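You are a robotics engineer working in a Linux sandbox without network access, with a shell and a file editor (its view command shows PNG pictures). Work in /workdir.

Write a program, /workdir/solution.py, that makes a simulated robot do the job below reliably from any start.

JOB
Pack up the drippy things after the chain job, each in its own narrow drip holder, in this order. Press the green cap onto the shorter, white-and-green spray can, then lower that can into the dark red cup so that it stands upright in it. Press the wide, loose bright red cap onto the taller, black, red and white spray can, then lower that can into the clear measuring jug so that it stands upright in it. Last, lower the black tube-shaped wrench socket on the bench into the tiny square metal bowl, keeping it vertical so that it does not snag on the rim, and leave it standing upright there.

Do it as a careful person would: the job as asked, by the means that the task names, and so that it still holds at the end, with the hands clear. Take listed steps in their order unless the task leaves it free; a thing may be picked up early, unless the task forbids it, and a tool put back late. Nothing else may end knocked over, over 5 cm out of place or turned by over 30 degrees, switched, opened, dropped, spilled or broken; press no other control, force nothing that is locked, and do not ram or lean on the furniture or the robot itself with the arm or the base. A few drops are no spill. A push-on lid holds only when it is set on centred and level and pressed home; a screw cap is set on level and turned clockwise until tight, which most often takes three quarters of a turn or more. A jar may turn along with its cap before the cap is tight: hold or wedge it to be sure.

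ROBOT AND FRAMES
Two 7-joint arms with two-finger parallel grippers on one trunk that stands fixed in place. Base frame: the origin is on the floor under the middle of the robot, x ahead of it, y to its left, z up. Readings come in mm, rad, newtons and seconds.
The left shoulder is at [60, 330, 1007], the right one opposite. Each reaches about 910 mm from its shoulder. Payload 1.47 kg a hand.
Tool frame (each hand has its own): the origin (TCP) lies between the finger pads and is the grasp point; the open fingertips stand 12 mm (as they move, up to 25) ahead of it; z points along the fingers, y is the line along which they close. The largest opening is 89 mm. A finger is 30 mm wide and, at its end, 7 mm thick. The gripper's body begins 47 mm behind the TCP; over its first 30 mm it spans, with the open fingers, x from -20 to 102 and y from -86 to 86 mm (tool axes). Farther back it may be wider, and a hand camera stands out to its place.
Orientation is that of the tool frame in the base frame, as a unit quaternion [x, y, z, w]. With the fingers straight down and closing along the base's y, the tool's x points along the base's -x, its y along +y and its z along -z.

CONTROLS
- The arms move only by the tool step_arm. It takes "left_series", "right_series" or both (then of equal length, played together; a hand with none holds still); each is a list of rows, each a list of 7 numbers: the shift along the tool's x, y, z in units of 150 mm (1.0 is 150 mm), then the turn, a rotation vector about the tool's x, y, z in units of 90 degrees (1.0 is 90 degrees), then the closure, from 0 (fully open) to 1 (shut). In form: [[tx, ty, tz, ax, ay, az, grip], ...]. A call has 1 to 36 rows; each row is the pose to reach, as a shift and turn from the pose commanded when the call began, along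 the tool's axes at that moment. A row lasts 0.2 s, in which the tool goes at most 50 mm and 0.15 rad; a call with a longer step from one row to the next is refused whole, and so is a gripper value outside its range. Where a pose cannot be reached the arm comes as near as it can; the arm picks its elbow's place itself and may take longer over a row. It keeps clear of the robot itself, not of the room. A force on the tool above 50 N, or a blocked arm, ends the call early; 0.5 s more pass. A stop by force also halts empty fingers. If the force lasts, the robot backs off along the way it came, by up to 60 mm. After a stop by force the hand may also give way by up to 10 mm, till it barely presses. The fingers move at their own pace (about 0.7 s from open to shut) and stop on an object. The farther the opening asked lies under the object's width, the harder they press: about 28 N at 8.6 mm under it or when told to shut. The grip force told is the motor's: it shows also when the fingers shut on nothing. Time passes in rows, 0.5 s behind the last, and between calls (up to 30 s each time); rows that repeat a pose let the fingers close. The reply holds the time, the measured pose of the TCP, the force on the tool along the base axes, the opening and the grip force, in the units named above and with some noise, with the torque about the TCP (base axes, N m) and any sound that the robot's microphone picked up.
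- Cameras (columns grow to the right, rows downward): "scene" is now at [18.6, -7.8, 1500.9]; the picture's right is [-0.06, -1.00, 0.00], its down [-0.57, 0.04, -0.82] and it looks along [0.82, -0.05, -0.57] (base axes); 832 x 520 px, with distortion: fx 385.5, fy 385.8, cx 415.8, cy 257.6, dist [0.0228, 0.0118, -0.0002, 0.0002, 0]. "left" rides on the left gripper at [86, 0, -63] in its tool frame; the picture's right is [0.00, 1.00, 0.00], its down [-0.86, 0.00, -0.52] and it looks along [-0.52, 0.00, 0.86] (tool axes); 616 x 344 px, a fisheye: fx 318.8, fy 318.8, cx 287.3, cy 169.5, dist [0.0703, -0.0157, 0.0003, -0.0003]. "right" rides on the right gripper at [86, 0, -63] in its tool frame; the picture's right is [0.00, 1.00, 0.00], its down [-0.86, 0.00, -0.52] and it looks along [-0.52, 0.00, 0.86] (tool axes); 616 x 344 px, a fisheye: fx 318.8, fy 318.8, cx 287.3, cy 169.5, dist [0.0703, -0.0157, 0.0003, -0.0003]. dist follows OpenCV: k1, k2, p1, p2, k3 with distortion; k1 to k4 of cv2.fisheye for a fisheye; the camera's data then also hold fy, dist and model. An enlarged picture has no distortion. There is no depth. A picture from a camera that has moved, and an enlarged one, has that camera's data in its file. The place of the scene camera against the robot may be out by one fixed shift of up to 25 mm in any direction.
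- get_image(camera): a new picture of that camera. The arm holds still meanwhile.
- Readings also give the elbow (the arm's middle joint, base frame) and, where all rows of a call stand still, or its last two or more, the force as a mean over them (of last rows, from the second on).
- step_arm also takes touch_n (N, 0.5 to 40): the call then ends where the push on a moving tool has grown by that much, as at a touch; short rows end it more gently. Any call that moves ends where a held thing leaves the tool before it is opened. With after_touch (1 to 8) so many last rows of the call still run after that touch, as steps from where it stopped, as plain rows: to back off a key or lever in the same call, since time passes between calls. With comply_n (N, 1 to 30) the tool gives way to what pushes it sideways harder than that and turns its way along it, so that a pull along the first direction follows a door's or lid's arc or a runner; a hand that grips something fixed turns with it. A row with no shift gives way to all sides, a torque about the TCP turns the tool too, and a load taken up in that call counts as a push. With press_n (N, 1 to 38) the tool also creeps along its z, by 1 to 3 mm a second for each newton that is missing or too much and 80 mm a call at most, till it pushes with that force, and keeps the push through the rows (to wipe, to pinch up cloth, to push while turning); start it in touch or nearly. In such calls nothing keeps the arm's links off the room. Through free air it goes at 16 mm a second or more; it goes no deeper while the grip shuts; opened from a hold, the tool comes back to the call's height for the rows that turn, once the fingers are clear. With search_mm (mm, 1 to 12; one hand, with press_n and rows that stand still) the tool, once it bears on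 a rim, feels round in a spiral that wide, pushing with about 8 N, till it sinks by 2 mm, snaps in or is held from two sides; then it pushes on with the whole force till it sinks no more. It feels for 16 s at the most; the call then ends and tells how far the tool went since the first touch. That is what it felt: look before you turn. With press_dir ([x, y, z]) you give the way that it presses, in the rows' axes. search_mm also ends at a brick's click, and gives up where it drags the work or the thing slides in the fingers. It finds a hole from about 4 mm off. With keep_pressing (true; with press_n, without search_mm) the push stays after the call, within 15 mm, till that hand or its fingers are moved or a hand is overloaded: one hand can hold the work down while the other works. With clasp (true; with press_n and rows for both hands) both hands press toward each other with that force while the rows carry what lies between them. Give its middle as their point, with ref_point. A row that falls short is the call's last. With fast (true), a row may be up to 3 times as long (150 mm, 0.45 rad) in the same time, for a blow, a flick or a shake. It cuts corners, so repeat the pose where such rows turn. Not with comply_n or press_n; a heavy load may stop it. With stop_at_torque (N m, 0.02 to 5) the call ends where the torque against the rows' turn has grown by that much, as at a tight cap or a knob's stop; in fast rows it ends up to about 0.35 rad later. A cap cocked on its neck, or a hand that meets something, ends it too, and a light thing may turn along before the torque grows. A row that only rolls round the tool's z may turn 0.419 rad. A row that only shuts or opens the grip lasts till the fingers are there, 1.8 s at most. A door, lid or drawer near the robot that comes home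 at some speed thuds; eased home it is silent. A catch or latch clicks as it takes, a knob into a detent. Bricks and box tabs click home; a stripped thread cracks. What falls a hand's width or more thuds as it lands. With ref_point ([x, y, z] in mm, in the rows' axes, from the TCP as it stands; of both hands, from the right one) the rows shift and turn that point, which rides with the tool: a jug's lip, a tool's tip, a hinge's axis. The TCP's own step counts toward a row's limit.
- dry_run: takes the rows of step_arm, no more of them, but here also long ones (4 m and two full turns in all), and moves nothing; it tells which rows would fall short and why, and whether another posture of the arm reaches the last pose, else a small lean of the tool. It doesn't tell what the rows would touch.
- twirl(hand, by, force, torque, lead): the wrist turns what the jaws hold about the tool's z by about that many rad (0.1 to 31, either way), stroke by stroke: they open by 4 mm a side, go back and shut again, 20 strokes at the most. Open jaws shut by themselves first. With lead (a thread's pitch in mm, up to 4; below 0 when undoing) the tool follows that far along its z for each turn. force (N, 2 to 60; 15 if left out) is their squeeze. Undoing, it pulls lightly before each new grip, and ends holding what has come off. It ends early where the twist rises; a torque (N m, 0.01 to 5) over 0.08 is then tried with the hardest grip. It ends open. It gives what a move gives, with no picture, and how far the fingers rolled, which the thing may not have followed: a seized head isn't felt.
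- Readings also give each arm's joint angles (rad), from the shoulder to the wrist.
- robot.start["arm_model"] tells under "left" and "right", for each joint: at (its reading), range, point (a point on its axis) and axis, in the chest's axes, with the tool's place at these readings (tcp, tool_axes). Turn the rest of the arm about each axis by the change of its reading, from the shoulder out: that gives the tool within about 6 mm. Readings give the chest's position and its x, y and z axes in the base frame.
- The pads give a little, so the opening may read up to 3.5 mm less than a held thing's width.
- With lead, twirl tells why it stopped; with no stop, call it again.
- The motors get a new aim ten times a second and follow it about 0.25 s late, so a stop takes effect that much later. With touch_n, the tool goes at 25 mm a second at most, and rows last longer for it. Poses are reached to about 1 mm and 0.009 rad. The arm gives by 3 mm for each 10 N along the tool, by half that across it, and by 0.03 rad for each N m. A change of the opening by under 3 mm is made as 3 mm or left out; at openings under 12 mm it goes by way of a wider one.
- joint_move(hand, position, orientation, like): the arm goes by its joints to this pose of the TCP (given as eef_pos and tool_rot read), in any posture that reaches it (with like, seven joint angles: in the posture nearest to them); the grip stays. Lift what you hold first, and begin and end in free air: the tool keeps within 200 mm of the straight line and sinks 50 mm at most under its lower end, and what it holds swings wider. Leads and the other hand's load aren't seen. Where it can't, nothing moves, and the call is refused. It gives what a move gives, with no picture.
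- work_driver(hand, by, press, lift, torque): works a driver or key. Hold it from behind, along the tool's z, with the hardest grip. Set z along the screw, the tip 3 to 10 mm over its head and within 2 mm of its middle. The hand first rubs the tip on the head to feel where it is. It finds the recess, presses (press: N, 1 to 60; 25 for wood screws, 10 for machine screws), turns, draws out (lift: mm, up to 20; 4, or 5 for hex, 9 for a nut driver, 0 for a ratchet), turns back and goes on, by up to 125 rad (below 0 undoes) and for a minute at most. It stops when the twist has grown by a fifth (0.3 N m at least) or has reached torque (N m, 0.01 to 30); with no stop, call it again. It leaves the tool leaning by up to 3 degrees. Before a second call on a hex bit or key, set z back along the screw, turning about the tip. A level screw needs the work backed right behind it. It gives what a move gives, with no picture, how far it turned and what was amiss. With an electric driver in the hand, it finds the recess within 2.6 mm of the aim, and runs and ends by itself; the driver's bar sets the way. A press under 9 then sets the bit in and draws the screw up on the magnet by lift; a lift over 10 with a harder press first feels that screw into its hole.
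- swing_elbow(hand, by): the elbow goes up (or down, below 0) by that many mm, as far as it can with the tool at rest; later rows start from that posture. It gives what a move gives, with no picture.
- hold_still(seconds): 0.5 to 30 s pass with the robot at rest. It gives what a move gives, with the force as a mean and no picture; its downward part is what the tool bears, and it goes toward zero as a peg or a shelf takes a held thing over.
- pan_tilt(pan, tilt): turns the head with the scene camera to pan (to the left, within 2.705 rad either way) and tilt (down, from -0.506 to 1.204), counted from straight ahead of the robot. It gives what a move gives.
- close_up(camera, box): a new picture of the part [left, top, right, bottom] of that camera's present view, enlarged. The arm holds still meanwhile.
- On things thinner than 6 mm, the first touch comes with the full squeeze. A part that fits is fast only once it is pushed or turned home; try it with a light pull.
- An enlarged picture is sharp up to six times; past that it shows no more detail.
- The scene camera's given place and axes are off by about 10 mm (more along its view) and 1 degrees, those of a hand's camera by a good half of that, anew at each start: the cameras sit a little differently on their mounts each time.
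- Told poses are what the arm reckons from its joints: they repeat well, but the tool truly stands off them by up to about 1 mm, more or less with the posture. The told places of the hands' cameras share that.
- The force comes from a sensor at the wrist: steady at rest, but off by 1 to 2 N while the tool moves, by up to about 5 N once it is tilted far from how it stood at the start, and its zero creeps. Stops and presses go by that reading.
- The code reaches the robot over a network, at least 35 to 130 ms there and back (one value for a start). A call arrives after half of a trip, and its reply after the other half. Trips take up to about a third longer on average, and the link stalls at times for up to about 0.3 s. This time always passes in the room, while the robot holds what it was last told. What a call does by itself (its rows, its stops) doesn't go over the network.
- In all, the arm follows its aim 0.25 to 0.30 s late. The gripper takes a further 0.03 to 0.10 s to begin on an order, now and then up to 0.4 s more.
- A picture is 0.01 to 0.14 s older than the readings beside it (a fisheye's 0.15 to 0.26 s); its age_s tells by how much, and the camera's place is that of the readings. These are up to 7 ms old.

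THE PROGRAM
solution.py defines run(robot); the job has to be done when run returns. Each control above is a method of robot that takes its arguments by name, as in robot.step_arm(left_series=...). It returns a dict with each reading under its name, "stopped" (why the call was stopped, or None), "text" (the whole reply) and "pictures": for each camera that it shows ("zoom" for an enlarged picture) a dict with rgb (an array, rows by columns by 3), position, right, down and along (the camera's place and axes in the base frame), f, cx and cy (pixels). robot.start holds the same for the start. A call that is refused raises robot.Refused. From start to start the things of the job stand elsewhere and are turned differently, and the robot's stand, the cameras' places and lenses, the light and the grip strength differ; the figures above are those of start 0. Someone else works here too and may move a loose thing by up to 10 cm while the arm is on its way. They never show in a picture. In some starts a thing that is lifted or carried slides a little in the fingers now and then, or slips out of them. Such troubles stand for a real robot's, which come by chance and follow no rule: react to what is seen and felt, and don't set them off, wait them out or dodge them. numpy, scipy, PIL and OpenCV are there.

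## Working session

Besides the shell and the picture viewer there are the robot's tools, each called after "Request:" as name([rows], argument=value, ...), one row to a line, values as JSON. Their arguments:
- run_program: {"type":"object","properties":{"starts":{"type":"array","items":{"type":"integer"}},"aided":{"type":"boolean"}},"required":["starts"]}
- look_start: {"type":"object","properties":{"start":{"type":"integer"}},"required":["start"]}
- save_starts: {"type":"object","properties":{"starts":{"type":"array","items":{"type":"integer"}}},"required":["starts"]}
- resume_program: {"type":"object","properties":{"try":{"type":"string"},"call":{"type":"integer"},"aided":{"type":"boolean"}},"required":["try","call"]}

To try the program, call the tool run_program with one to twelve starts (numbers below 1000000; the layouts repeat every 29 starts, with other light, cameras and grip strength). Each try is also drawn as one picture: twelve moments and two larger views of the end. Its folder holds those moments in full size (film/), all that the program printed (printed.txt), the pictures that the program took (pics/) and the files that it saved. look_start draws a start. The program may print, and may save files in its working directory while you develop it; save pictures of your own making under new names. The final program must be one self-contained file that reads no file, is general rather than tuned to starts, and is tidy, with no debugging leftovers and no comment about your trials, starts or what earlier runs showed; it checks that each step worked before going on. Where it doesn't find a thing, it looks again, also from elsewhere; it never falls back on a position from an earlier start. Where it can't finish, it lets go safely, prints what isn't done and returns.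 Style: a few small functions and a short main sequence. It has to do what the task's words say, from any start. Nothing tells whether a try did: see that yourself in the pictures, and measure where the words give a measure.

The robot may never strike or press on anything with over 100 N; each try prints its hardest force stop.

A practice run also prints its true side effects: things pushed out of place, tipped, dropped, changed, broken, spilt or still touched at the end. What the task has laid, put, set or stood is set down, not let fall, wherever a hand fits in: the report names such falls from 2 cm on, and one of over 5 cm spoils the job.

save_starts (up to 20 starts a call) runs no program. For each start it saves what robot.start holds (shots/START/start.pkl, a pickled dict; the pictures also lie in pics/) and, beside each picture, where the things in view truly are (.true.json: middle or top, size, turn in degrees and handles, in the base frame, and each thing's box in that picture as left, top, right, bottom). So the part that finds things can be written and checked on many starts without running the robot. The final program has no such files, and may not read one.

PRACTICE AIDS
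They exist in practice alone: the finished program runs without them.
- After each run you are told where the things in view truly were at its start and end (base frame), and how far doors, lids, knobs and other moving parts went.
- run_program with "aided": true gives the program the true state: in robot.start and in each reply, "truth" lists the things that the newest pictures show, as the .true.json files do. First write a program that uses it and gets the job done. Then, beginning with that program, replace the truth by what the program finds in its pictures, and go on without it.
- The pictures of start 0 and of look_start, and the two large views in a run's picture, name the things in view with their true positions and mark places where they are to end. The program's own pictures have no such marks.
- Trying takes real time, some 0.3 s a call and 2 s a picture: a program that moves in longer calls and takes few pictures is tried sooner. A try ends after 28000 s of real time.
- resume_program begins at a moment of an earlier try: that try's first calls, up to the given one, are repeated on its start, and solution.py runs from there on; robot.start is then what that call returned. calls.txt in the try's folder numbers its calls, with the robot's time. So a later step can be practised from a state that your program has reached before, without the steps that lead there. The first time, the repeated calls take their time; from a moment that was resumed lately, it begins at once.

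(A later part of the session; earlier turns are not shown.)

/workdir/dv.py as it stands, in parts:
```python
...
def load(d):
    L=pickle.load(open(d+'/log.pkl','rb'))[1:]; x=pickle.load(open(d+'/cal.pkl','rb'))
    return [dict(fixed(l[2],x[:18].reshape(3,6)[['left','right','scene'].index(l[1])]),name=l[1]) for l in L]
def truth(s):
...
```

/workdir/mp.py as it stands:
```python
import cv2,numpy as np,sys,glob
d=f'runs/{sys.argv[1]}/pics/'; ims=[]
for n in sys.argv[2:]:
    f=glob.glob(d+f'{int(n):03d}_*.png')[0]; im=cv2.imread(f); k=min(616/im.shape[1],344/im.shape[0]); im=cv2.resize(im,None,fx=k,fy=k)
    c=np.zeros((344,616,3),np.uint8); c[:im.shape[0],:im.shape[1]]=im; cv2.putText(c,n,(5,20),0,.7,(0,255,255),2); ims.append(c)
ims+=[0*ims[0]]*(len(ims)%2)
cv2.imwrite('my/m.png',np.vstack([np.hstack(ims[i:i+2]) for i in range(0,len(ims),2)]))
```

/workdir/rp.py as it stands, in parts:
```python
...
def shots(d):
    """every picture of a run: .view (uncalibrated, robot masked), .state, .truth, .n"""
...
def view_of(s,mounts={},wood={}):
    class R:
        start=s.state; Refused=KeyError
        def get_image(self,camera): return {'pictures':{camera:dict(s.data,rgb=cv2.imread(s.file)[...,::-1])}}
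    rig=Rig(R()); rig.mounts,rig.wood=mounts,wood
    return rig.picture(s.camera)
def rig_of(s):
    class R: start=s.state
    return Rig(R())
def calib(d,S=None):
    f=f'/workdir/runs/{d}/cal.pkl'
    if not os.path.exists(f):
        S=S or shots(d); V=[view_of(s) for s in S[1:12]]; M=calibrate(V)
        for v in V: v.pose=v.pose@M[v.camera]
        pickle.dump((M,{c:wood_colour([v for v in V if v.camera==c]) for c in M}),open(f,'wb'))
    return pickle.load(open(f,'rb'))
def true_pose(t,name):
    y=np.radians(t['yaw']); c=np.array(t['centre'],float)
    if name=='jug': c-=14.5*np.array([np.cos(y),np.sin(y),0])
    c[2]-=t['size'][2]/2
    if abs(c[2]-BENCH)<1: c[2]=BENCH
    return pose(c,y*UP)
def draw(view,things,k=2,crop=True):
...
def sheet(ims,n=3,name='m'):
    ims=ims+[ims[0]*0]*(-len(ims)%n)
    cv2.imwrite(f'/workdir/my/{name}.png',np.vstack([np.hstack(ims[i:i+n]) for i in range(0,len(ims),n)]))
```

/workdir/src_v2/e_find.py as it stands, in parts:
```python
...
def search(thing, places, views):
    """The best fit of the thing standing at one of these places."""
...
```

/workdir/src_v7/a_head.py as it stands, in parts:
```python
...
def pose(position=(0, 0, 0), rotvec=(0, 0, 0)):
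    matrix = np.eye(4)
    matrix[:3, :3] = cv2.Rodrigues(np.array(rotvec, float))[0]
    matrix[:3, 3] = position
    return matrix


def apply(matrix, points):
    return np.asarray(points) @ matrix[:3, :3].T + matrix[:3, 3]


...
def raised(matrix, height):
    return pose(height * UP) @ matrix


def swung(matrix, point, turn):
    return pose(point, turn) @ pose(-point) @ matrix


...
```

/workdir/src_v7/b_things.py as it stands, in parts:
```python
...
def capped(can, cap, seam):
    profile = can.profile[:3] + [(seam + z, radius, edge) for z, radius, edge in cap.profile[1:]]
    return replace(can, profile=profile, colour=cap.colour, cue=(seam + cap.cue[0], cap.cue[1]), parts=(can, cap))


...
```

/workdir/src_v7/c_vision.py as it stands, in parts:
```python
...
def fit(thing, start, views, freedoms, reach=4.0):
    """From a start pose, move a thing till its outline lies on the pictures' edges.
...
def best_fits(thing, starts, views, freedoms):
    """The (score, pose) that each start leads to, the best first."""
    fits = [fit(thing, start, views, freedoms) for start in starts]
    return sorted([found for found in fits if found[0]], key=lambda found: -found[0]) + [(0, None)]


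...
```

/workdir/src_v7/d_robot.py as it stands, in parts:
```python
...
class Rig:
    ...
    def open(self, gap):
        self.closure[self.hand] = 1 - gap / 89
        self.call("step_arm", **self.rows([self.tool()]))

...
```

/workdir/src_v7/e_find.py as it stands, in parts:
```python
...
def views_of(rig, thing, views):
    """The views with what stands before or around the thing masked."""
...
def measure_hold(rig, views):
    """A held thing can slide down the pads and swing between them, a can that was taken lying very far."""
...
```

View /workdir/my/m.png

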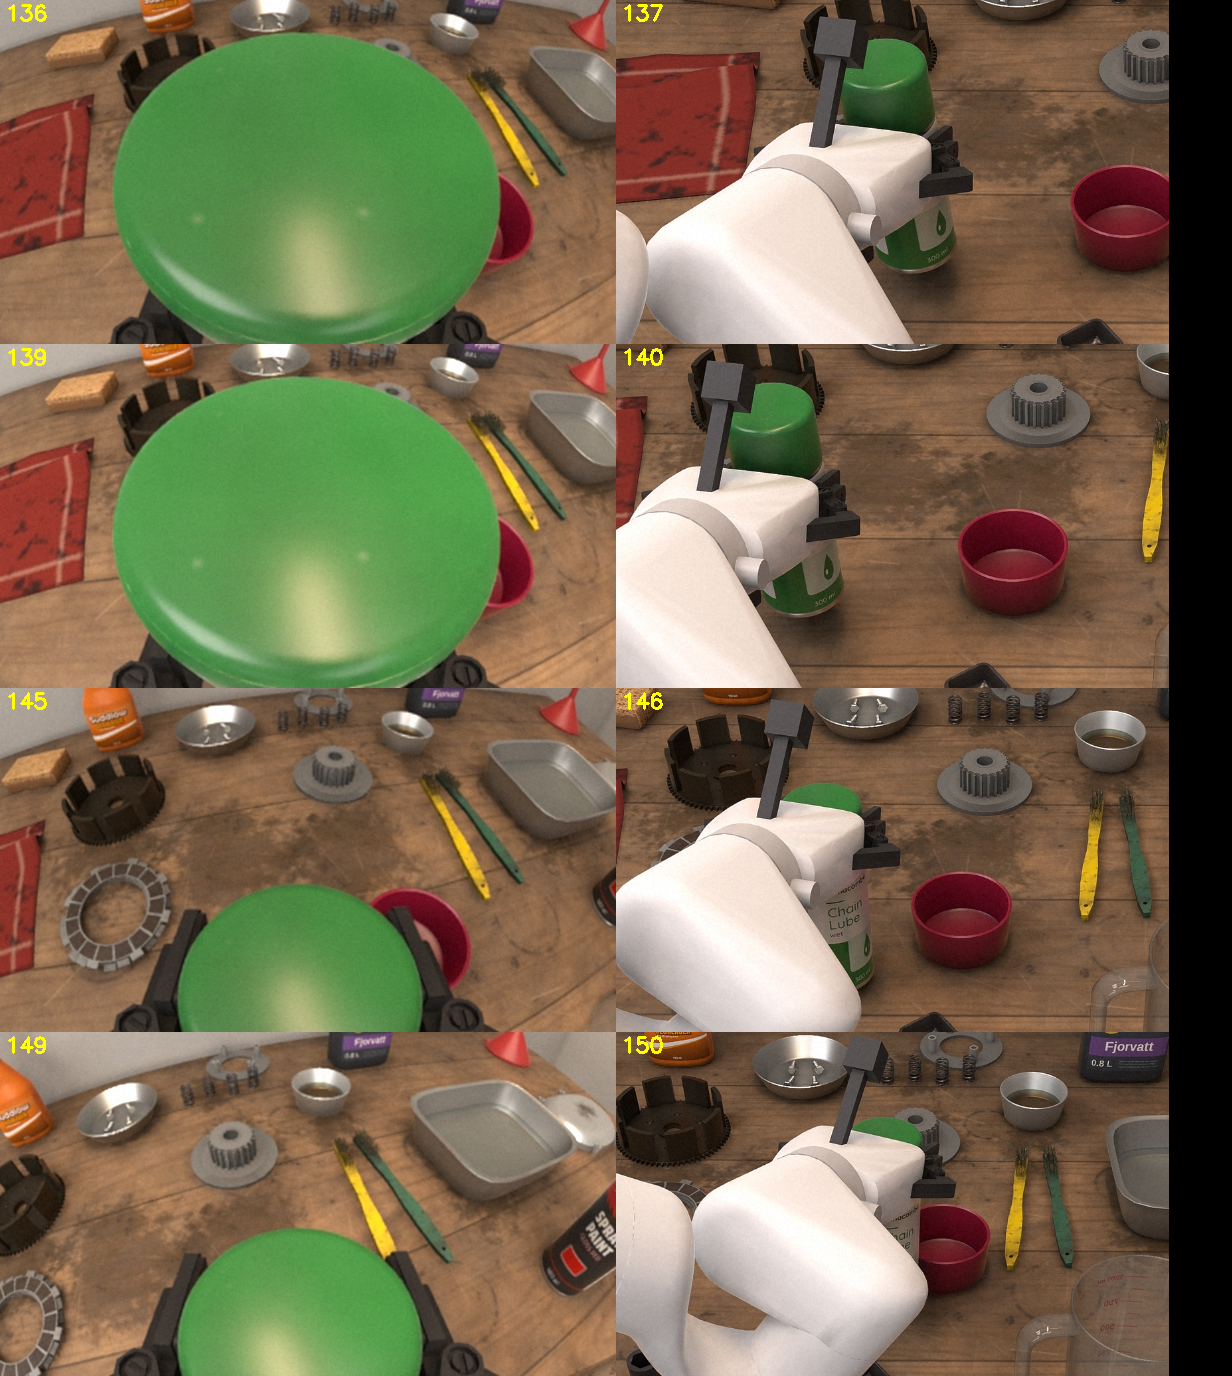

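```bash
cd /workdir && cat build.sh && cat t51.py && cat rp.py && ./build.sh
```

```text
#!/bin/bash
cd /workdir; cat src/*.py > solution.py; [ "$1" = final ] || cat dev.py >> solution.py; python3 -m py_compile solution.py && wc -l solution.py
from rp import *
import re
from multiprocessing import Pool
def one(d):
    S=shots(d); M,W=calib(d,S); by={s.n:s for s in S}; out=[]; prev={}
    for l in open(f'runs/{d}/log.txt'):
        m=re.search(r'\[(\d+)\] hold (.*?) \[(.*?)\] grip .* tilt (.*?) err \[(.*?)\] truetilt (\d+)',l)
        if not m or int(m[6])>1: continue
        n,name=int(m[1]),m[2]; s=by[n-1]; rig=rig_of(s); rig.hand=s.camera; T=rig.things
        for k,t in T.items():
            if k in s.truth and s.truth[k]['tilt']<5: t.pose=true_pose(s.truth[k],k); t.missing=False
        if name.endswith('can') or name=='red cap' or name=='socket':
            T['short can']=capped(T['short can'],T.pop('green cap'),130)
        if name in('tall can','socket'): T['tall can']=capped(T['tall can'],T.pop('red cap'),147.5)
        th=T[name]; tr=by[n].truth[name]; true=true_pose(tr,name); th.pose=true.copy()
        rig.held=th; rig.taken_from=replace(th); rig.in_hand=np.linalg.inv(rig.tool())@th.pose
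        t0=time.time(); measure_hold(rig,[view_of(by[k],M,W) for k in (n-1,n)])
        e=max(np.linalg.norm(th.foot-true[:3,3]),np.linalg.norm(th.top-apply(true,th.height*UP)))
        out.append((d,n,name,round(e,1),round(time.time()-t0,1)))
    return out
if __name__=='__main__':
    D=[os.path.basename(d) for p in sys.argv[1:] for d in sorted(glob.glob(f'runs/{p}_*'))]
    R=sum(Pool(os.cpu_count()).map(one,D),[])
    for name in SEATS:
        r=[x for x in R if x[2]==name]; print(name,len(r),'cpu',max(x[4] for x in r),'worst',[(x[0][:3]+x[0][9:],x[1],float(x[3])) for x in sorted(r,key=lambda x:-x[3])[:5]])
"""offline replay helpers"""
import pickle,glob,os,sys,time
exec(''.join(open(f).read() for f in sorted(glob.glob('/workdir/src/*.py'))))
np.set_printoptions(precision=2,suppress=True,linewidth=200)
TN = {'short can': 'chain lube can', 'tall can': 'spray can', 'cup': 'dark red parts cup', 'jug': 'measuring jug', 'socket': 'extra-large impact socket', 'bowl': 'float bowl', 'green cap': 'lid46', 'red cap': 'lid51'}
class Shot: pass
def shots(d):
    """every picture of a run: .view (uncalibrated, robot masked), .state, .truth, .n"""
    d='/workdir/runs/'+d
    st,rec=pickle.load(open(d+'/rec.pkl','rb'))
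    files=[f for f in sorted(glob.glob(d+'/pics/*.png'),key=lambda f:int(os.path.basename(f).split('_')[0])) if not os.path.basename(f).startswith('000')]
    class R:
        start=st; Refused=KeyError
    r=R(); rig=Rig(r); truth={}; out=[]
    for i,(n,k,o) in enumerate(rec,1):
        for t in o.get('truth',[]):
            truth[t['name']+(str(int(t['size'][2])) if t['name']=='lid' else '')]=t
        if n in('get_image','close_up'):
            s=Shot(); s.n=i; s.camera=k['camera']; s.zoom=n=='close_up'; s.file=files.pop(0); s.data=next(iter(o['pictures'].values()))
            s.state=dict(rig.state); s.truth={a:truth[b] for a,b in TN.items() if b in truth}; out.append(s)
        else: rig.state.update(o)
    return out
def view_of(s,mounts={},wood={}):
    class R:
        start=s.state; Refused=KeyError
        def get_image(self,camera): return {'pictures':{camera:dict(s.data,rgb=cv2.imread(s.file)[...,::-1])}}
    rig=Rig(R()); rig.mounts,rig.wood=mounts,wood
    return rig.picture(s.camera)
def rig_of(s):
    class R: start=s.state
    return Rig(R())
def calib(d,S=None):
    f=f'/workdir/runs/{d}/cal.pkl'
    if not os.path.exists(f):
        S=S or shots(d); V=[view_of(s) for s in S[1:12]]; M=calibrate(V)
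        for v in V: v.pose=v.pose@M[v.camera]
        pickle.dump((M,{c:wood_colour([v for v in V if v.camera==c]) for c in M}),open(f,'wb'))
    return pickle.load(open(f,'rb'))
def true_pose(t,name):
    y=np.radians(t['yaw']); c=np.array(t['centre'],float)
    if name=='jug': c-=14.5*np.array([np.cos(y),np.sin(y),0])
    c[2]-=t['size'][2]/2
    if abs(c[2]-BENCH)<1: c[2]=BENCH
    return pose(c,y*UP)
def draw(view,things,k=2,crop=True):
    im=cv2.resize(np.ascontiguousarray(view.data['rgb'][...,::-1]),None,fx=k,fy=k,interpolation=cv2.INTER_CUBIC)
    P=[]
    for th in things:
        p,_=outline(th,view.eye); px=(view.project(p)+.5)*k-.5; P.append(px)
        for q,f in zip(px,view.read(view.image,view.project(p)[None])[1][0]): cv2.circle(im,(int(round(q[0])),int(round(q[1]))),1,(0,255,255) if f else (255,0,0),-1)
    if crop:
        P=np.vstack(P); c=(P.min(0)+P.max(0))/2; h=max(P.max(0)-P.min(0))/2+15*k
        im=cv2.warpAffine(im,np.array([[200/h,0,200-c[0]*200/h],[0,200/h,200-c[1]*200/h]]),(400,400),flags=cv2.INTER_AREA)
    return im
def sheet(ims,n=3,name='m'):
    ims=ims+[ims[0]*0]*(-len(ims)%n)
    cv2.imwrite(f'/workdir/my/{name}.png',np.vstack([np.hstack(ims[i:i+n]) for i in range(0,len(ims),n)]))
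1488 solution.py
```

Request:
run_program(starts=[240], aided=true)

```text
start 240: the program ran to its end; ended at 375 s after 271 calls; force stops 0; side effects: none; picture: runs/044_start240/film.png
truly, at the start (base frame, mm): chain lube can middle [674.0, 208.0, 901.0], turned -46.0 degrees; dark red parts cup middle [722.0, 41.0, 843.0], turned 109.0 degrees; spray can middle [682.0, -266.0, 909.0], turned 176.0 degrees; measuring jug middle [547.0, -146.0, 892.0], turned 99.0 degrees; extra-large impact socket middle [587.0, 258.0, 840.0], turned 118.0 degrees; float bowl middle [582.0, 66.0, 832.0], turned 126.0 degrees
truly, at the end (base frame, mm): chain lube can middle [723.0, 42.0, 905.0], turned -56.0 degrees; dark red parts cup middle [722.0, 41.0, 843.0], turned 109.0 degrees; spray can middle [551.0, -158.0, 913.0], turned -174.0 degrees; measuring jug middle [547.0, -146.0, 892.0], turned 99.0 degrees; extra-large impact socket middle [582.0, 66.0, 844.0], turned 99.0 degrees; float bowl middle [582.0, 66.0, 832.0], turned 126.0 degrees
truly, parts that move: right workbench drawer slides from 0 (shut) to 545 (open) mm: 0 at the start, 0 to 0 on the way, 0 at the end; left workbench drawer slides from 0 (shut) to 545 (open) mm: 0 at the start, 0 to 0 on the way, 0 at the end
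```

```bash
cd /workdir && cat runs/043_start240/pics/145_left.json; echo; cat runs/043_start240/pics/146_zoom.json; echo; grep -n -E "hold|look" runs/044_start240/log.txt | sed -n 1,24p | cut -c1-220; python - <<'E'
from rp import *
S=shots('044_start240')
for s in S:
    if 110<s.n<135: print(s.n,s.camera,os.path.basename(s.file),s.data['position'],s.state['left_eef_pos'],s.state['left_finger_gap'],s.state['left_ft_force'])
E
```

```text
{"position": [661.2, 154.3, 1083.9], "right": [-0.2341, -0.9722, -0.0004], "down": [-0.7754, 0.187, -0.6031], "along": [0.5865, -0.1409, -0.7977], "f": 318.8, "cx": 287.3, "cy": 169.5, "fy": 318.8, "dist": [0.0703, -0.0157, 0.0003, -0.0003], "model": "fisheye", "age_s": 0.241}
{"position": [6.6, 0.1, 1479.1], "right": [0.0009, -1.0, 0.0], "down": [-0.7176, -0.0007, -0.6964], "along": [0.6964, 0.0006, -0.7176], "f": 1576.4, "cx": 557.1, "cy": 496.3, "age_s": 0.113}
14:[54] hold green cap [0.18, 0.17, 0.15, 0.13] grip [-0.2, 0.1, 29.6] tilt 0.0 err [0.3, -0.6, 1.1] truetilt 0
16:[57] hold green cap [0.17, 0.17, 0.14, 0.13] grip [-0.2, 0.1, 29.5] tilt 0.0 err [0.3, -0.6, 1.2] truetilt 0
20:[62] hold green cap [0.19, 0.19, 0.17, 0.16] grip [-0.0, -0.1, 29.4] tilt 0.2 err [-0.3, 0.1, 1.2] truetilt 0
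23:[66] hold green cap [0.12, 0.12, 0.11, 0.1] grip [0.0, -0.1, 29.4] tilt 0.2 err [-0.2, -0.2, 0.9] truetilt 0
50:[113] hold short can [0.17, 0.16, 0.15, 0.14] grip [-6.9, 1.0, 105.5] tilt 0.1 err [0.4, -0.3, 0.0] truetilt 0
52:[116] hold short can [0.17, 0.16, 0.16, 0.14] grip [-6.8, 0.9, 105.3] tilt 0.1 err [0.3, -0.3, 0.2] truetilt 0
56:[121] hold short can [0.17, 0.16, 0.16, 0.15] grip [-6.7, 0.9, 105.3] tilt 0.1 err [-0.2, -0.1, 1.2] truetilt 0
59:[125] hold short can [0.17, 0.17, 0.16, 0.14] grip [-6.7, 1.0, 105.2] tilt 0.1 err [-0.2, 0.5, 0.5] truetilt 0
74:[155] hold red cap [0.22, 0.2, 0.19, 0.18] grip [-0.6, -0.1, 30.1] tilt 0.1 err [1.4, 0.0, 0.2] truetilt 0
76:[158] hold red cap [0.22, 0.2, 0.19, 0.19] grip [-0.6, -0.0, 29.9] tilt 0.1 err [1.4, -0.0, 0.4] truetilt 0
80:[163] hold red cap [0.23, 0.23, 0.2, 0.19] grip [-0.1, 0.0, 29.9] tilt 0.5 err [0.8, -0.2, -0.1] truetilt 1
83:[167] hold red cap [0.14, 0.14, 0.14, 0.14] grip [0.1, 0.1, 29.8] tilt 0.3 err [0.8, 0.3, 0.4] truetilt 1
101:[200] hold tall can [0.15, 0.17, 0.17, 0.13] grip [-0.8, 0.0, 173.9] tilt 0.0 err [0.7, -0.1, 0.0] truetilt 0
103:[203] hold tall can [0.19, 0.21, 0.2, 0.2] grip [-1.0, 0.1, 173.8] tilt 0.1 err [0.8, -0.2, 0.1] truetilt 0
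107:[208] hold tall can [0.17, 0.17, 0.17, 0.16] grip [-1.3, -0.0, 173.8] tilt 0.3 err [0.7, 0.1, 0.2] truetilt 0
110:[212] hold tall can [0.17, 0.16, 0.16, 0.16] grip [-1.5, -0.1, 173.9] tilt 0.2 err [1.0, -0.4, 0.1] truetilt 1
123:[243] hold socket [0.31, 0.31, 0.28, 0.23] grip [-1.0, 2.5, 52.4] tilt 0.0 err [0.4, 0.3, 0.4] truetilt 0
125:[246] hold socket [0.3, 0.3, 0.29, 0.23] grip [-0.9, 2.4, 52.4] tilt 0.1 err [0.4, 0.4, 0.5] truetilt 0
129:[251] hold socket [0.26, 0.27, 0.26, 0.21] grip [-0.9, 2.3, 52.4] tilt 0.3 err [0.1, -0.0, -0.2] truetilt 0
132:[255] hold socket [0.26, 0.26, 0.16, 0.15] grip [-1.0, 2.2, 52.4] tilt 0.1 err [0.1, 0.4, 0.5] truetilt 0
112 left 133_left.png [ 642.8  213.5 1065.3] [668.5, 208.8, 961.5] 66.1 [-0.5, -0.2, -2.6]
113 scene 134_zoom.png [   6.6   -0.1 1479. ] [668.5, 208.8, 961.5] 66.1 [-0.5, -0.2, -2.6]
115 left 136_left.png [ 642.8  213.5 1065.3] [668.5, 208.8, 961.5] 66.1 [-0.6, -0.4, -2.7]
116 scene 137_zoom.png [   6.6   -0.1 1479. ] [668.5, 208.8, 961.5] 66.1 [-0.6, -0.4, -2.7]
120 left 142_left.png [ 664.1  145.  1084.1] [689.2, 138.5, 980.5] 66.1 [-0.8, 0.2, -2.9]
121 scene 143_zoom.png [   6.6   -0.2 1479. ] [689.2, 138.5, 980.5] 66.1 [-0.8, 0.2, -2.9]
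124 left 146_left.png [ 691.7   52.3 1088.5] [716.4, 43.6, 984.7] 66.1 [-0.9, 0.0, -2.9]
125 scene 147_zoom.png [   6.6   -0.2 1479. ] [716.4, 43.6, 984.7] 66.1 [-0.9, 0.0, -2.9]
132 left 155_left.png [ 642.9   71.3 1114. ] [667.1, 61.8, 1010.4] 81.3 [-0.8, -0.1, 0.3]
133 scene 156_zoom.png [   6.5   -0.2 1479. ] [667.1, 61.8, 1010.4] 81.3 [-0.8, -0.1, 0.3]
```

```bash
cd /workdir && cat > t52.py <<'E'
from rp import *
import json
d='044_start240'; S=shots(d); M,W=calib(d,S); by={s.n:s for s in S}
def pic(name):
    p=f'runs/043_start240/pics/{name}'; return p+'.png',json.load(open(p+'.json'))
def tool_from(data):
    c=pose(data['position']); c[:3,:3]=np.transpose([data['right'],data['down'],data['along']])
    s=by[120]; c0=pose(s.data['position']); c0[:3,:3]=np.transpose([s.data['right'],s.data['down'],s.data['along']])
    r=rig_of(s); return c@np.linalg.inv(c0)@r.tool('left')
def setup(a,b,like):
    out=[]
    for name,cam in((a,'left'),(b,'scene')):
        s=copy.copy(by[like]); s.file,s.data=pic(name); s.camera=cam
        T=tool_from(pic(a)[1]); s.state=dict(s.state,left_eef_pos=T[:3,3],left_tool_rot=Rotation.from_matrix(T[:3,:3]).as_quat())
        out.append(view_of(s,M,W))
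    rig=rig_of(s); T=rig.things
    for k,t in T.items():
        if k in by[116].truth: t.pose=true_pose(by[116].truth[k],k); t.missing=False
    T['short can']=th=capped(T['short can'],T.pop('green cap'),130)
    rig.held=th; rig.taken_from=replace(th); rig.in_hand=np.linalg.inv(rig_of(by[116]).tool())@th.pose
    th.pose=rig.tool()@rig.in_hand
    return rig,th,out
if __name__=='__main__':
  ims=[]
  for a,b,like in(('139_left','140_zoom',115),('145_left','146_zoom',120),('149_left','150_zoom',124)):
    rig,th,V=setup(a,b,like); print(a,rig.tool()[:3,3],th.foot)
    tool=rig.tool(); views,(x,y,z,tcp)=views_of(rig,th,V),tool[:3].T; axis=th.pose[:3,2]
    turns = [(*np.cross(turn, th.middle - tcp), *turn) for turn in (0.02 * y, 0.005 * np.cross(y, axis))]
    freedoms = [(*x, 0, 0, 0), (*0.5 * y, 0, 0, 0), (*z, 0, 0, 0), (0, 0, 0, *0.1 * axis), *turns]
    print('stayed',fit(th,th.pose,views,freedoms)[0])
    for drop in np.arange(0,th.peak-tcp[2]+32,6):
        R=best_fits(th,[swung(raised(th.pose,-drop),tcp,sw*y) for sw in (-0.14,-0.07,0,0.07,0.14)],views,np.vstack([freedoms,2*np.array(freedoms[:3])]))
        if R[0][1] is not None: print(drop,round(R[0][0],3),R[0][1][:3,3],np.degrees(np.arccos(R[0][1][2,2])).round(1))
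    measure_hold(rig,V); print('->',th.foot)
    ims+=[draw(v,[th]) for v in views]
  sheet(ims,2)
E
python t52.py
```

```text
139_left [669.23 211.25 962.2 ] [675.37 209.99 856.68]
stayed 0.14955567658323396
0.0 0.173 [674.18 209.85 857.  ] 0.5
6.0 0.153 [674.66 209.97 856.7 ] 0.5
12.0 0.067 [685.26 209.96 854.39] 2.5
18.0 -0.041 [656.76 213.9  838.63] 8.3
24.0 -0.047 [675.15 209.92 832.65] 0.3
30.0 -0.031 [674.4  209.99 826.14] 0.6
36.0 -0.022 [674.28 209.86 819.04] 0.3
42.0 -0.028 [676.58 210.18 816.19] 0.3
48.0 -0.039 [677.08 210.19 811.35] 0.3
54.0 -0.052 [663.93 212.23 801.98] 4.1
60.0 -0.055 [675.35 209.9  796.57] 0.3
66.0 -0.055 [675.11 209.98 790.3 ] 0.3
72.0 -0.042 [676.29 210.33 786.75] 0.5
78.0 -0.06 [675.31 210.06 778.7 ] 0.2
84.0 -0.034 [675.71 209.97 773.17] 0.3
90.0 -0.045 [703.98 204.7  768.92] 8.6
96.0 -0.049 [688.56 208.6  762.4 ] 4.0
102.0 -0.036 [673.96 209.65 751.97] 0.2
-> [674.96 209.99 856.75]
145_left [686.7  147.97 980.38] [693.16 146.64 874.88]
stayed -0.06828160582423112
0.0 -0.034 [706.57 143.07 876.05] 8.2
6.0 -0.049 [685.08 148.93 868.9 ] 3.8
12.0 -0.057 [701.55 143.71 864.56] 3.7
18.0 -0.082 [675.63 152.78 857.62] 8.4
24.0 -0.05 [674.55 153.62 852.29] 8.5
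30.0 -0.068 [703.83 144.18 848.35] 3.6
36.0 -0.06 [672.07 154.31 840.08] 8.6
42.0 -0.078 [670.66 154.09 832.82] 8.3
48.0 0.083 [678.57 153.23 825.29] 3.6
54.0 0.006 [679.61 153.59 823.5 ] 4.5
60.0 -0.011 [668.24 155.5  816.42] 8.4
66.0 -0.038 [670.   154.44 811.46] 8.8
72.0 -0.037 [670.64 154.6  807.65] 9.2
78.0 -0.05 [668.85 154.42 801.22] 8.3
84.0 -0.064 [720.51 140.04 795.53] 7.2
90.0 -0.052 [664.82 155.2  786.73] 8.1
96.0 -0.075 [663.8  155.4  780.21] 8.1
102.0 -0.075 [663.43 155.18 774.51] 8.0
-> [678.57 153.23 825.29]
149_left [716.65  44.18 983.85] [723.23  42.12 878.38]
stayed -0.06120964231154051
0.0 -0.042 [736.04  38.16 879.14] 8.4
6.0 -0.065 [707.86  49.56 873.91] 8.2
12.0 -0.062 [723.13  41.59 865.73] 0.1
18.0 -0.071 [731.06  39.77 859.06] 4.2
24.0 -0.046 [703.65  51.32 852.79] 8.0
30.0 -0.067 [715.35  43.86 847.76] 4.0
36.0 -0.06 [706.41  48.03 845.01] 8.1
42.0 -0.063 [733.69  38.78 837.91] 4.1
48.0 0.017 [700.83  52.1  830.08] 7.9
54.0 0.017 [702.46  51.72 829.03] 7.8
60.0 -0.042 [700.66  50.47 819.24] 7.6
66.0 -0.029 [733.55  38.4  813.96] 4.4
72.0 -0.046 [713.88  45.12 808.66] 4.5
78.0 -0.046 [725.93  41.11 803.6 ] 0.8
84.0 -0.052 [749.59  32.4  800.17] 7.3
90.0 -0.06 [750.33  32.25 793.82] 7.3
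96.0 -0.063 [695.35  53.22 783.61] 7.4
102.0 -0.089 [737.12  37.59 778.51] 4.0
-> [723.23  42.12 878.38]
```

View /workdir/my/m.png

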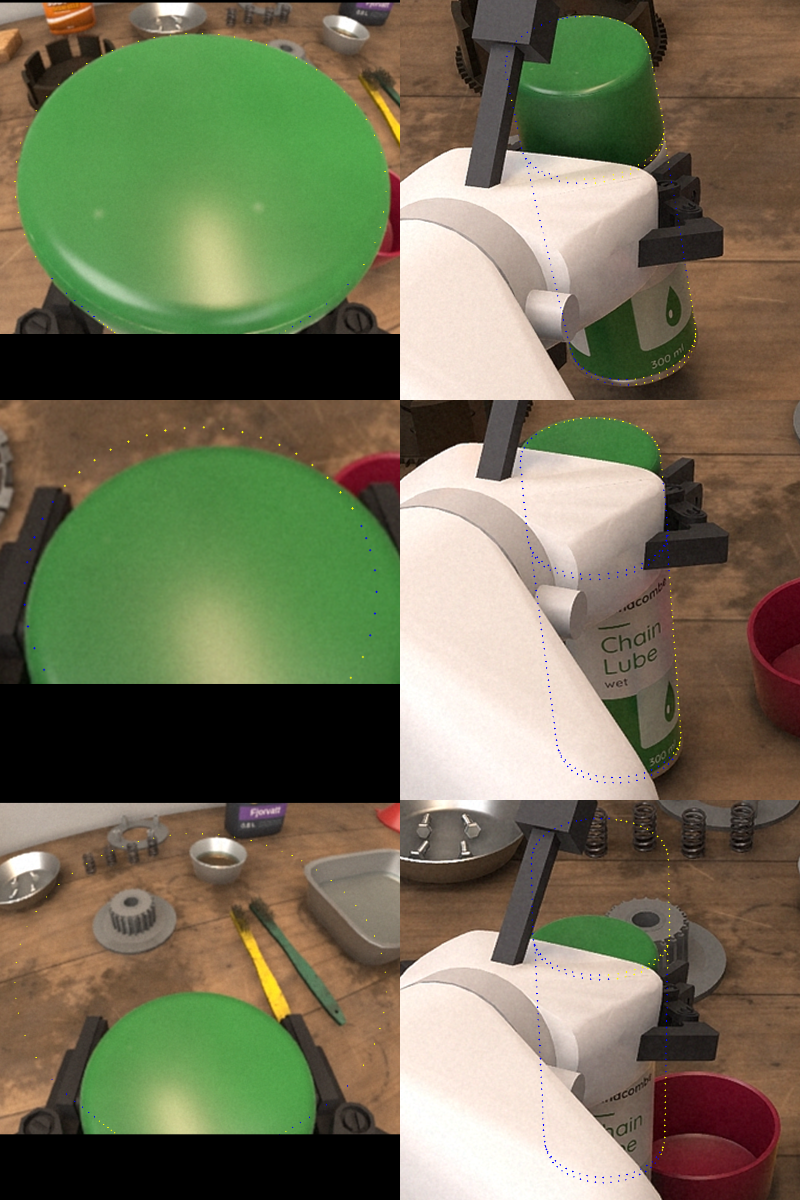

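```bash
cd /workdir && cat dev.py | sed -n 1,80p; python - <<'E'
import re,glob,collections
R=collections.defaultdict(list)
for f in sorted(glob.glob('runs/0[34]*/log.txt')):
    for l in open(f):
        m=re.search(r'\[(\d+)\] hold (.*?) \[(.*?)\] grip .* tilt (.*?) err \[(.*?)\] truetilt (\d+)',l)
        if m:
            s=[None if 'None' in x else float(x) for x in m[3].split(',')]
            e=max(abs(float(x)) for x in m[5].split(','))
            R[m[2]].append((s[0] if s[0] is not None else 9,f[5:-8],int(m[1]),e,int(m[6])))
for k,v in R.items():
    print(k,len(v),'None',sum(x[0]==9 for x in v)); 
    for x in sorted(v)[:22]:
        if x[0]<0.085: print('   ',x)
E
```

```text
# ======== development logging
import pickle as _pk, time as _tm, traceback as _tb
_LOG = []
_N = [0]
def _f(a): return np.round(np.asarray(a, float), 1).tolist()
def _note(*a): _LOG.append(f"[{_N[0]}] " + " ".join(str(x) for x in a))
class _Spy:
    def __init__(s, r): s._r, s.start, s.Refused, s.rec, s.truth = r, r.start, r.Refused, [], {}
    def __getattr__(s, name):
        def f(**k):
            o = getattr(s._r, name)(**k); _N[0] += 1
            s.rec.append((name, k, {a: ({c: {x: y for x, y in p.items() if x != 'rgb'} for c, p in b.items()} if a == 'pictures' else b) for a, b in o.items()}))
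            for t in o.get('truth', []):
                key = t['name'] + (str(int(t['size'][2])) if t['name'] == 'lid' else '')
                if key[:3] in ('cha', 'spr', 'lid', 'dar', 'mea', 'ext', 'flo'): s.truth[key] = t
            if name == 'dry_run':
                if 'fall short' in o['text']: _note('dry', o['text'][:30], o['text'].split('(')[-1][:90])
            elif o.get('stopped') or o.get('heard') or 'press_n' in k or 'short' in o['text']:
                h = _RIG[0].hand
                _note(name, 't', o['clock'], h, o[h + '_eef_pos'], 'F', o[h + '_ft_force'], 'gap', o[h + '_finger_gap'], k.get('press_n', ''), str(o.get('stopped') or '').split(':', 1)[-1][:60], o.get('heard', ''), [l[:120] for l in o['text'].split('\n') if 'short' in l])
            return o
        return f
_RIG = [None]
_TN = {'short can': 'chain lube can', 'tall can': 'spray can', 'cup': 'dark red parts cup', 'jug': 'measuring jug', 'socket': 'extra-large impact socket', 'bowl': 'float bowl', 'green cap': 'lid46', 'red cap': 'lid51'}
def _err(th):
    t = _RIG[0].robot.truth.get(_TN[th.name])
    if not t or th.pose is None: return ''
    c = np.array(t['centre']); y = np.radians(t['yaw'])
    if t['tilt'] > 45: return f"err {_f(apply(th.pose, t['size'][2] / 2 * UP) - c)} truetilt {t['tilt']} axis {_f(th.pose[:3, 2])}"
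    if th.name == 'jug': c = c - 14.5 * np.array([np.cos(y), np.sin(y), 0])
    return f"err {_f(apply(th.pose, t['size'][2] / 2 * UP) - c)} truetilt {t['tilt']}" + (f" yawerr {(np.degrees(rotvec(th.pose)[2] - y) + 180) % 360 - 180:.0f}" if th.name == 'jug' else '')
def _tilt(th): return round(float(np.degrees(np.arccos(np.clip(th.pose[2, 2], -1, 1)))), 1)
_SC = []
def _wrap(name, after):
    g = globals()[name]
    def w(*a, **k):
        if name != 'fit': _SC.clear()
        r = g(*a, **k); after(r, *a, **k); return r
    globals()[name] = w
def _sc():
    v = [None if s is None else round(s, 2) for s in _SC]
    return v[:1] + sorted([x for x in v[1:] if x], reverse=True)[:3]
_wrap('fit', lambda r, *a, **k: _SC.append(r[0]))
_wrap('find', lambda r, rig, th, *a, **k: _note('find', th.name, 'MISSING' if th.missing else '', None if th.pose is None else (_f(th.foot), _tilt(th)), _sc(), _err(th)))
_wrap('measure_hold', lambda r, rig, v: _note('hold', rig.held.name, _sc(), 'grip', _f(np.linalg.inv(rig.in_hand)[:3, 3]), 'tilt', _tilt(rig.held), _err(rig.held)))
def _ly(t): return 'lean', _f(np.degrees(np.arctan2(t[:3, 2] @ np.cross(UP, t[:3, 1]), -t[2, 2]))), 'yaw', _f(np.degrees(np.arctan2(t[0, 1], -t[1, 1])))
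_wrap('plan_grasp', lambda r, rig, th, *a: _note('plan', th.name, _f(r[1][:3, 3]), r[0], *_ly(r[1])) if r else _note('NOPLAN', th.name, len(a[0])))
_wrap('plan_seat', lambda r, rig, seats, *a: _note('seat', rig.held.name, _f(r[:3, 3]), 'up', _f(r[2, 2]), *_ly(seating_pose(rig.in_hand, r))) if r is not None else _note('NOSEAT', len(seats)))
_wrap('grasp', lambda r, rig, th, *a: setattr(rig, '_empty', r))
_wrap('pick', lambda r, rig, th, *a: _note('weight', th.name, _f((rig._empty - rig.force())[2])))
_wrap('top_glow', lambda r, v, c: r is not None and _note('glow', c.name, round(r, 2)))
_glide = Rig.glide
def _g(rig, *goals, **k):
    if rig.held and len(goals) > 1:
        P = stepped([rig.tool(), *goals], 10); th = rig.held; M = np.array([apply(p @ rig.in_hand, th.height / 2 * UP) for p in P])
        g = {o.name: round(gaps_to(np.c_[M, np.full(len(M), th.radius)], posts(o))[0].min()) for o in rig.things.values() if o is not th and o.pose is not None}
        room = ndimage.map_coordinates(rig.room, (M[:, :2] - AREA[::2]).T / 5, order=0) - th.radius
        _note('carry', th.name, _f(M[0]), _f(M[len(M) // 2]), _f(M[-1]), 'foot', round(M[:, 2].max() - th.height / 2 - BENCH), {n: v for n, v in g.items() if v < 15}, 'room', round(room[len(M) // 2:].min()))
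    return _glide(rig, *goals, **k)
Rig.glide = _g
_init, _run = Rig.__init__, run
def _i(s, r): _RIG[0] = s; _init(s, r)
Rig.__init__ = _i
def _t(s, m=''): Exception.__init__(s, m); _note('TROUBLE', m)
Trouble.__init__ = _t
def run(robot):
    spy, t = _Spy(robot), _tm.process_time()
    try: _run(spy)
    except Exception: _note(_tb.format_exc()); raise
    finally:
        _note('cpu', round(_tm.process_time() - t))
        open('log.txt', 'w').write('\n'.join(_LOG) + '\n')
        _pk.dump(({k: v for k, v in robot.start.items() if k != 'pictures'}, spy.rec), open('rec.pkl', 'wb'))
green cap 392 None 39
    (-0.14, '036_start7', 263, 0.4, 5)
    (-0.13, '035_start212', 431, 9.9, 95)
    (-0.11, '036_start18', 183, 1.8, 6)
    (-0.0, '035_start212', 833, 1.6, 180)
    (0.0, '036_start0', 150, 0.9, 180)
    (-0.0, '036_start18', 91, 1.2, 178)
    (0.01, '035_start18', 214, 0.7, 2)
    (0.02, '031_start4', 53, 1.2, 0)
    (0.04, '035_start0', 163, 3.8, 152)
    (0.04, '035_start18', 54, 3.8, 0)
    (0.04, '035_start18', 146, 1.6, 180)
    (0.04, '036_start18', 54, 3.4, 0)
    (0.05, '036_start0', 59, 3.7, 89)
    (0.05, '036_start3', 54, 3.8, 0)
    (0.05, '036_start7', 137, 0.4, 180)
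    (0.06, '031_start4', 62, 1.1, 0)
    (0.06, '034_start205', 53, 1.7, 0)
    (0.06, '035_start0', 689, 1.1, 89)
    (0.06, '035_start212', 426, 0.8, 180)
    (0.06, '035_start7', 701, 3.4, 62)
    (0.06, '037_start7', 107, 0.5, 180)
    (0.07, '033_start205', 53, 1.0, 0)
short can 258 None 0
    (-0.07, '037_start103', 117, 9.2, 6)
    (-0.06, '034_start103', 98, 1.6, 1)
    (-0.06, '037_start103', 113, 45.5, 6)
    (-0.06, '037_start218', 108, 2.0, 1)
    (-0.06, '042_start212', 122, 2.0, 0)
    (-0.04, '033_start212', 98, 2.0, 1)
    (-0.04, '033_start218', 110, 3.4, 0)
    (-0.03, '042_start212', 98, 2.4, 0)
    (-0.01, '040_start7', 105, 1.4, 1)
    (0.01, '031_start14', 359, 0.4, 1)
    (0.01, '042_start224', 122, 1.1, 3)
    (0.04, '030_start5', 153, 1.7, 86)
    (0.05, '030_start3', 154, 0.7, 3)
    (0.05, '030_start7', 101, 5.4, 3)
    (0.06, '033_start218', 115, 2.7, 4)
    (0.07, '031_start6', 162, 1.3, 90)
    (0.07, '037_start103', 125, 3.9, 7)
    (0.07, '038_start7', 103, 1.1, 1)
    (0.07, '040_start226', 110, 1.2, 1)
    (0.07, '040_start226', 115, 0.3, 0)
    (0.08, '031_start4', 184, 1.3, 1)
    (0.08, '034_start0', 92, 1.0, 0)
red cap 298 None 20
    (-0.07, '034_start116', 185, 0.7, 0)
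    (0.01, '034_start212', 285, 4.4, 175)
    (0.03, '036_start7', 397, 0.5, 94)
    (0.03, '038_start116', 194, 1.0, 5)
    (0.05, '036_start0', 263, 4.2, 88)
    (0.05, '036_start0', 294, 3.1, 179)
    (0.06, '034_start205', 136, 0.7, 0)
    (0.06, '034_start212', 255, 5.5, 176)
    (0.07, '034_start212', 347, 3.7, 180)
    (0.08, '034_start212', 320, 2.9, 179)
    (0.08, '035_start18', 316, 2.0, 136)
    (0.08, '035_start18', 347, 5.0, 136)
    (0.08, '035_start18', 410, 1.7, 119)
    (0.08, '036_start18', 391, 1.2, 180)
tall can 186 None 0
    (-0.02, '031_start6', 333, 0.7, 5)
socket 190 None 0
    (-0.06, '034_start103', 377, 7.5, 6)
    (-0.05, '034_start103', 361, 7.1, 5)
    (-0.04, '034_start103', 295, 7.5, 5)
    (-0.04, '034_start103', 312, 7.2, 5)
    (-0.04, '034_start103', 392, 7.2, 6)
    (-0.03, '034_start103', 214, 6.7, 0)
    (-0.03, '034_start103', 327, 7.5, 5)
    (-0.0, '034_start103', 280, 7.4, 5)
    (0.0, '034_start103', 308, 7.6, 5)
    (0.0, '034_start103', 388, 7.0, 6)
    (0.01, '034_start103', 231, 7.8, 4)
    (0.01, '034_start103', 243, 7.5, 4)
    (0.01, '034_start103', 357, 7.9, 5)
    (0.02, '034_start103', 255, 7.6, 4)
    (0.02, '034_start103', 344, 7.7, 6)
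    (0.03, '034_start103', 219, 7.3, 4)
    (0.03, '034_start103', 403, 7.6, 6)
    (0.04, '034_start103', 227, 7.6, 4)
    (0.04, '034_start103', 276, 7.5, 5)
    (0.04, '034_start103', 291, 8.2, 5)
    (0.04, '034_start103', 340, 7.4, 5)
    (0.05, '034_start103', 239, 8.0, 4)
```

```bash
cd /workdir && python mp.py 043_start240 161 162 171 172 193 194 214 215 226 227 
```

```text
(no output)
```

View /workdir/my/m.png

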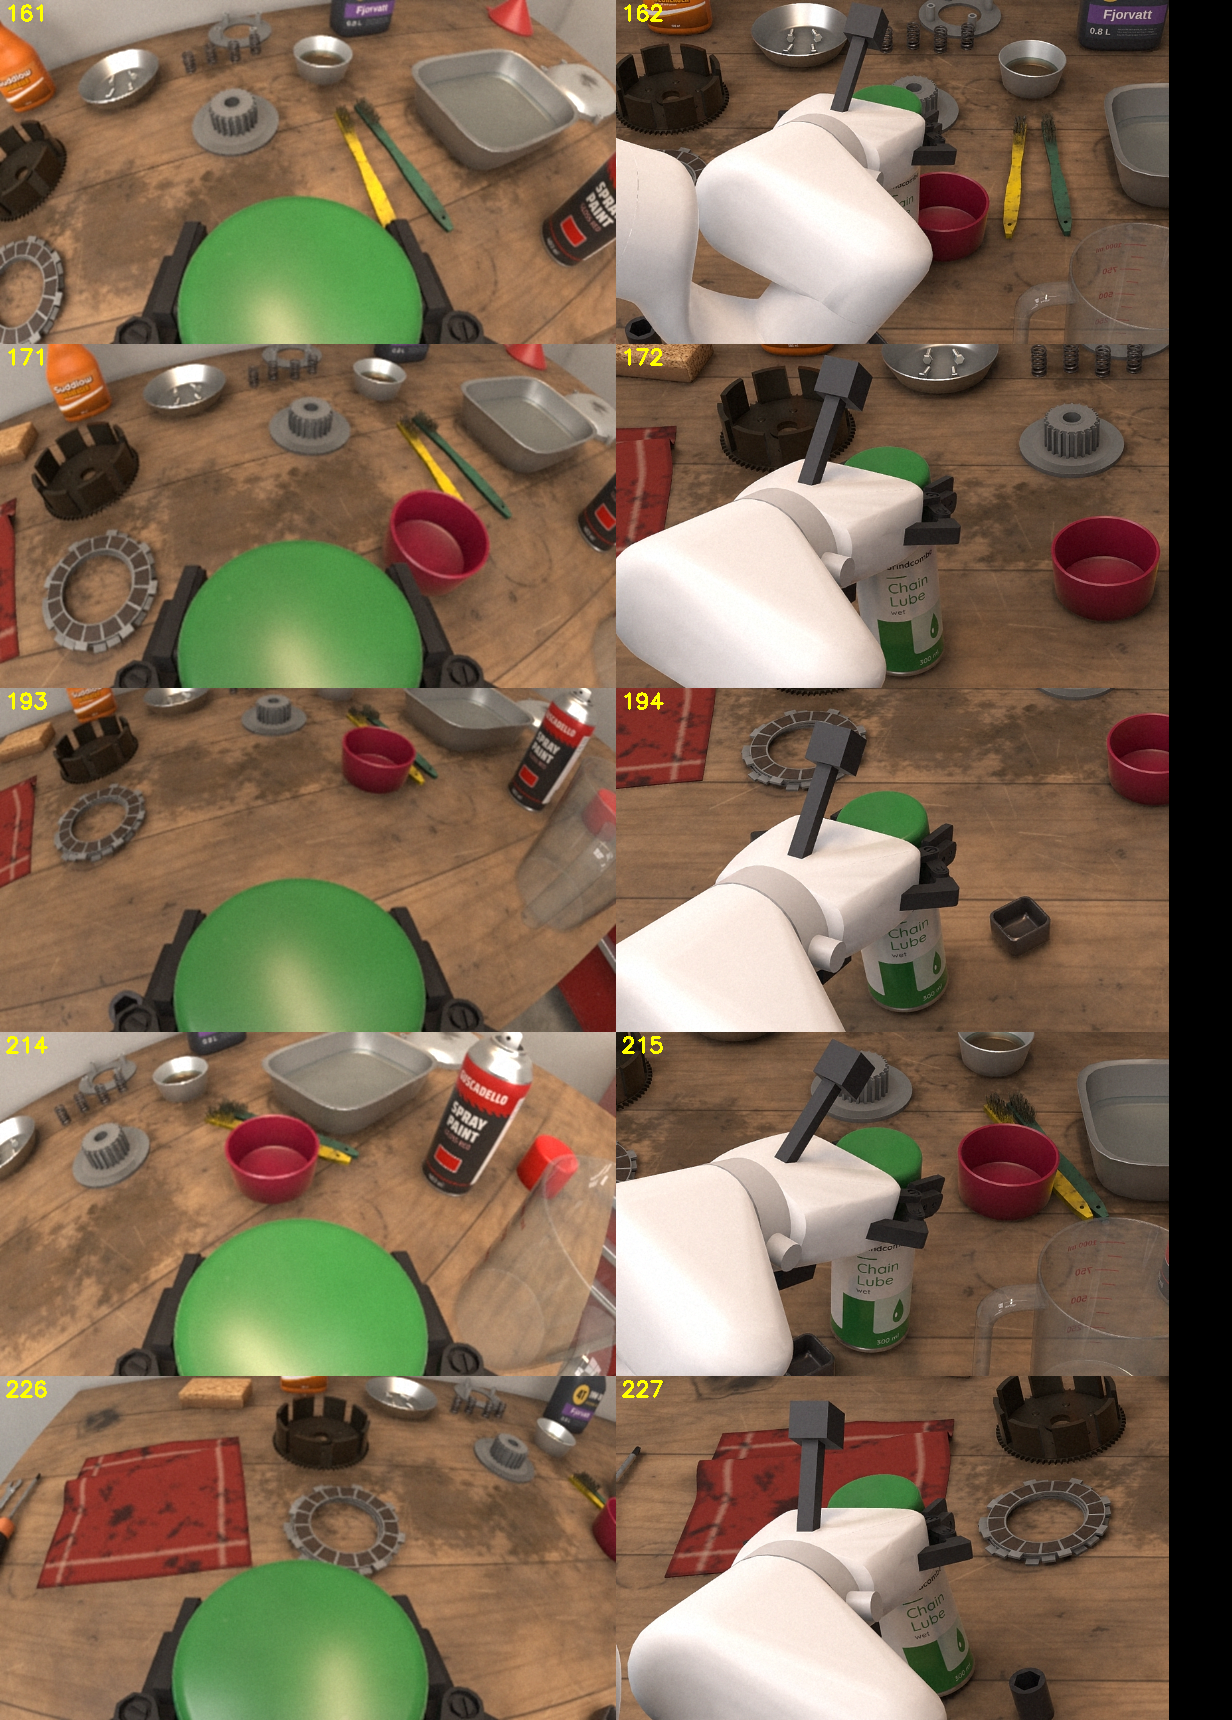

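```bash
cd /workdir && cat > t53.py <<'E'
from t52 import *
PAIRS=[(145,120),(149,124),(161,124),(166,124),(171,120),(183,120),(188,124),(193,115),(204,115),(208,115),(214,120),(226,115),(245,115)]
from multiprocessing import Pool
def one(p):
    a,like=p
    rig,th,V=setup(f'{a}_left',f'{a+1}_zoom',like)
    tool=rig.tool(); views,(x,y,z,tcp)=views_of(rig,th,V),tool[:3].T; axis=th.pose[:3,2]
    side=np.cross(y,axis)
    turns = [(*np.cross(turn, th.middle - tcp), *turn) for turn in (0.05 * y, 0.05 * side)]
    freedoms = [(*3*x, 0, 0, 0), (*0.5 * y, 0, 0, 0), (*3*z, 0, 0, 0), *turns]
    starts=[swung(raised(th.pose,-drop),tcp,sw*y+t*side) for drop in range(42,66,4) for sw in (-0.21,-0.14,-0.07,0,0.07,0.14) for t in (-.1,-.05,0,.05,.1)]
    sc,f=best_fits(th,starts,views,freedoms)[0]
    ax=f[:3,2]; g=apply(np.linalg.inv(f),tcp)
    s=f'{a} {sc:.2f} foot {f[:3,3]} swing {np.degrees(ax@side):.1f} side {np.degrees(ax@y):.1f} tcp in can {g}'
    return s,[draw(v,[replace(th,pose=f)]) for v in views]
if __name__=='__main__':
    R=Pool(os.cpu_count()).map(one,PAIRS)
    for s,_ in R: print(s)
    sheet(sum([r[1] for r in R[:6]],[]),4)
E
python t53.py
```

```text
multiprocessing.pool.RemoteTraceback: 
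"""
Traceback (most recent call last):
  File "/workdir/t53.py", line 13, in one
    ax=f[:3,2]; g=apply(np.linalg.inv(f),tcp)
       ~^^^^^^
TypeError: 'NoneType' object is not subscriptable
"""

The above exception was the direct cause of the following exception:

Traceback (most recent call last):
  File "/workdir/t53.py", line 17, in <module>
    R=Pool(os.cpu_count()).map(one,PAIRS)
TypeError: 'NoneType' object is not subscriptable
```

View /workdir/my/m.png

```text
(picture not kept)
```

```bash
cd /workdir && sed -i "s|    ax=f\[:3,2\]; g=|    if f is None: return f'{a} hidden',[]\n    ax=f[:3,2]; g=|" t53.py && python t53.py
```

```text
145 0.16 foot [674.98 152.65 830.08] swing -1.9 side 0.6 tcp in can [  6.24   4.17 150.64]
149 0.23 foot [709.31  49.11 833.86] swing -0.5 side 0.7 tcp in can [  6.32   4.51 150.05]
161 0.24 foot [708.42  48.11 834.72] swing -0.4 side 0.7 tcp in can [  6.53   4.55 149.71]
166 0.10 foot [709.71  77.64 830.18] swing -10.4 side -2.2 tcp in can [  1.05   0.63 158.22]
171 0.21 foot [687.79 157.98 820.65] swing -0.1 side 1.5 tcp in can [  6.02   4.47 150.28]
183 0.24 foot [711.27  91.41 832.64] swing -0.9 side 0.8 tcp in can [  6.51   4.69 146.89]
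188 0.13 foot [744.27   3.71 832.53] swing -4.5 side -2.1 tcp in can [  2.79  -6.21 152.29]
193 0.13 foot [533.59 157.09 817.52] swing -3.7 side -1.4 tcp in can [  3.68  -2.36 152.78]
204 0.04 foot [733.56  51.12 825.71] swing -10.5 side -1.5 tcp in can [ -1.47   0.19 155.78]
208 0.18 foot [778.49 -40.77 837.06] swing -3.4 side -0.8 tcp in can [  5.01  -0.53 147.54]
214 0.14 foot [640.76  13.25 817.83] swing -3.7 side -0.6 tcp in can [  3.08  -4.65 152.08]
226 0.16 foot [672.63 363.45 823.46] swing 12.1 side 4.8 tcp in can [  2.    -0.23 149.53]
245 hidden
```

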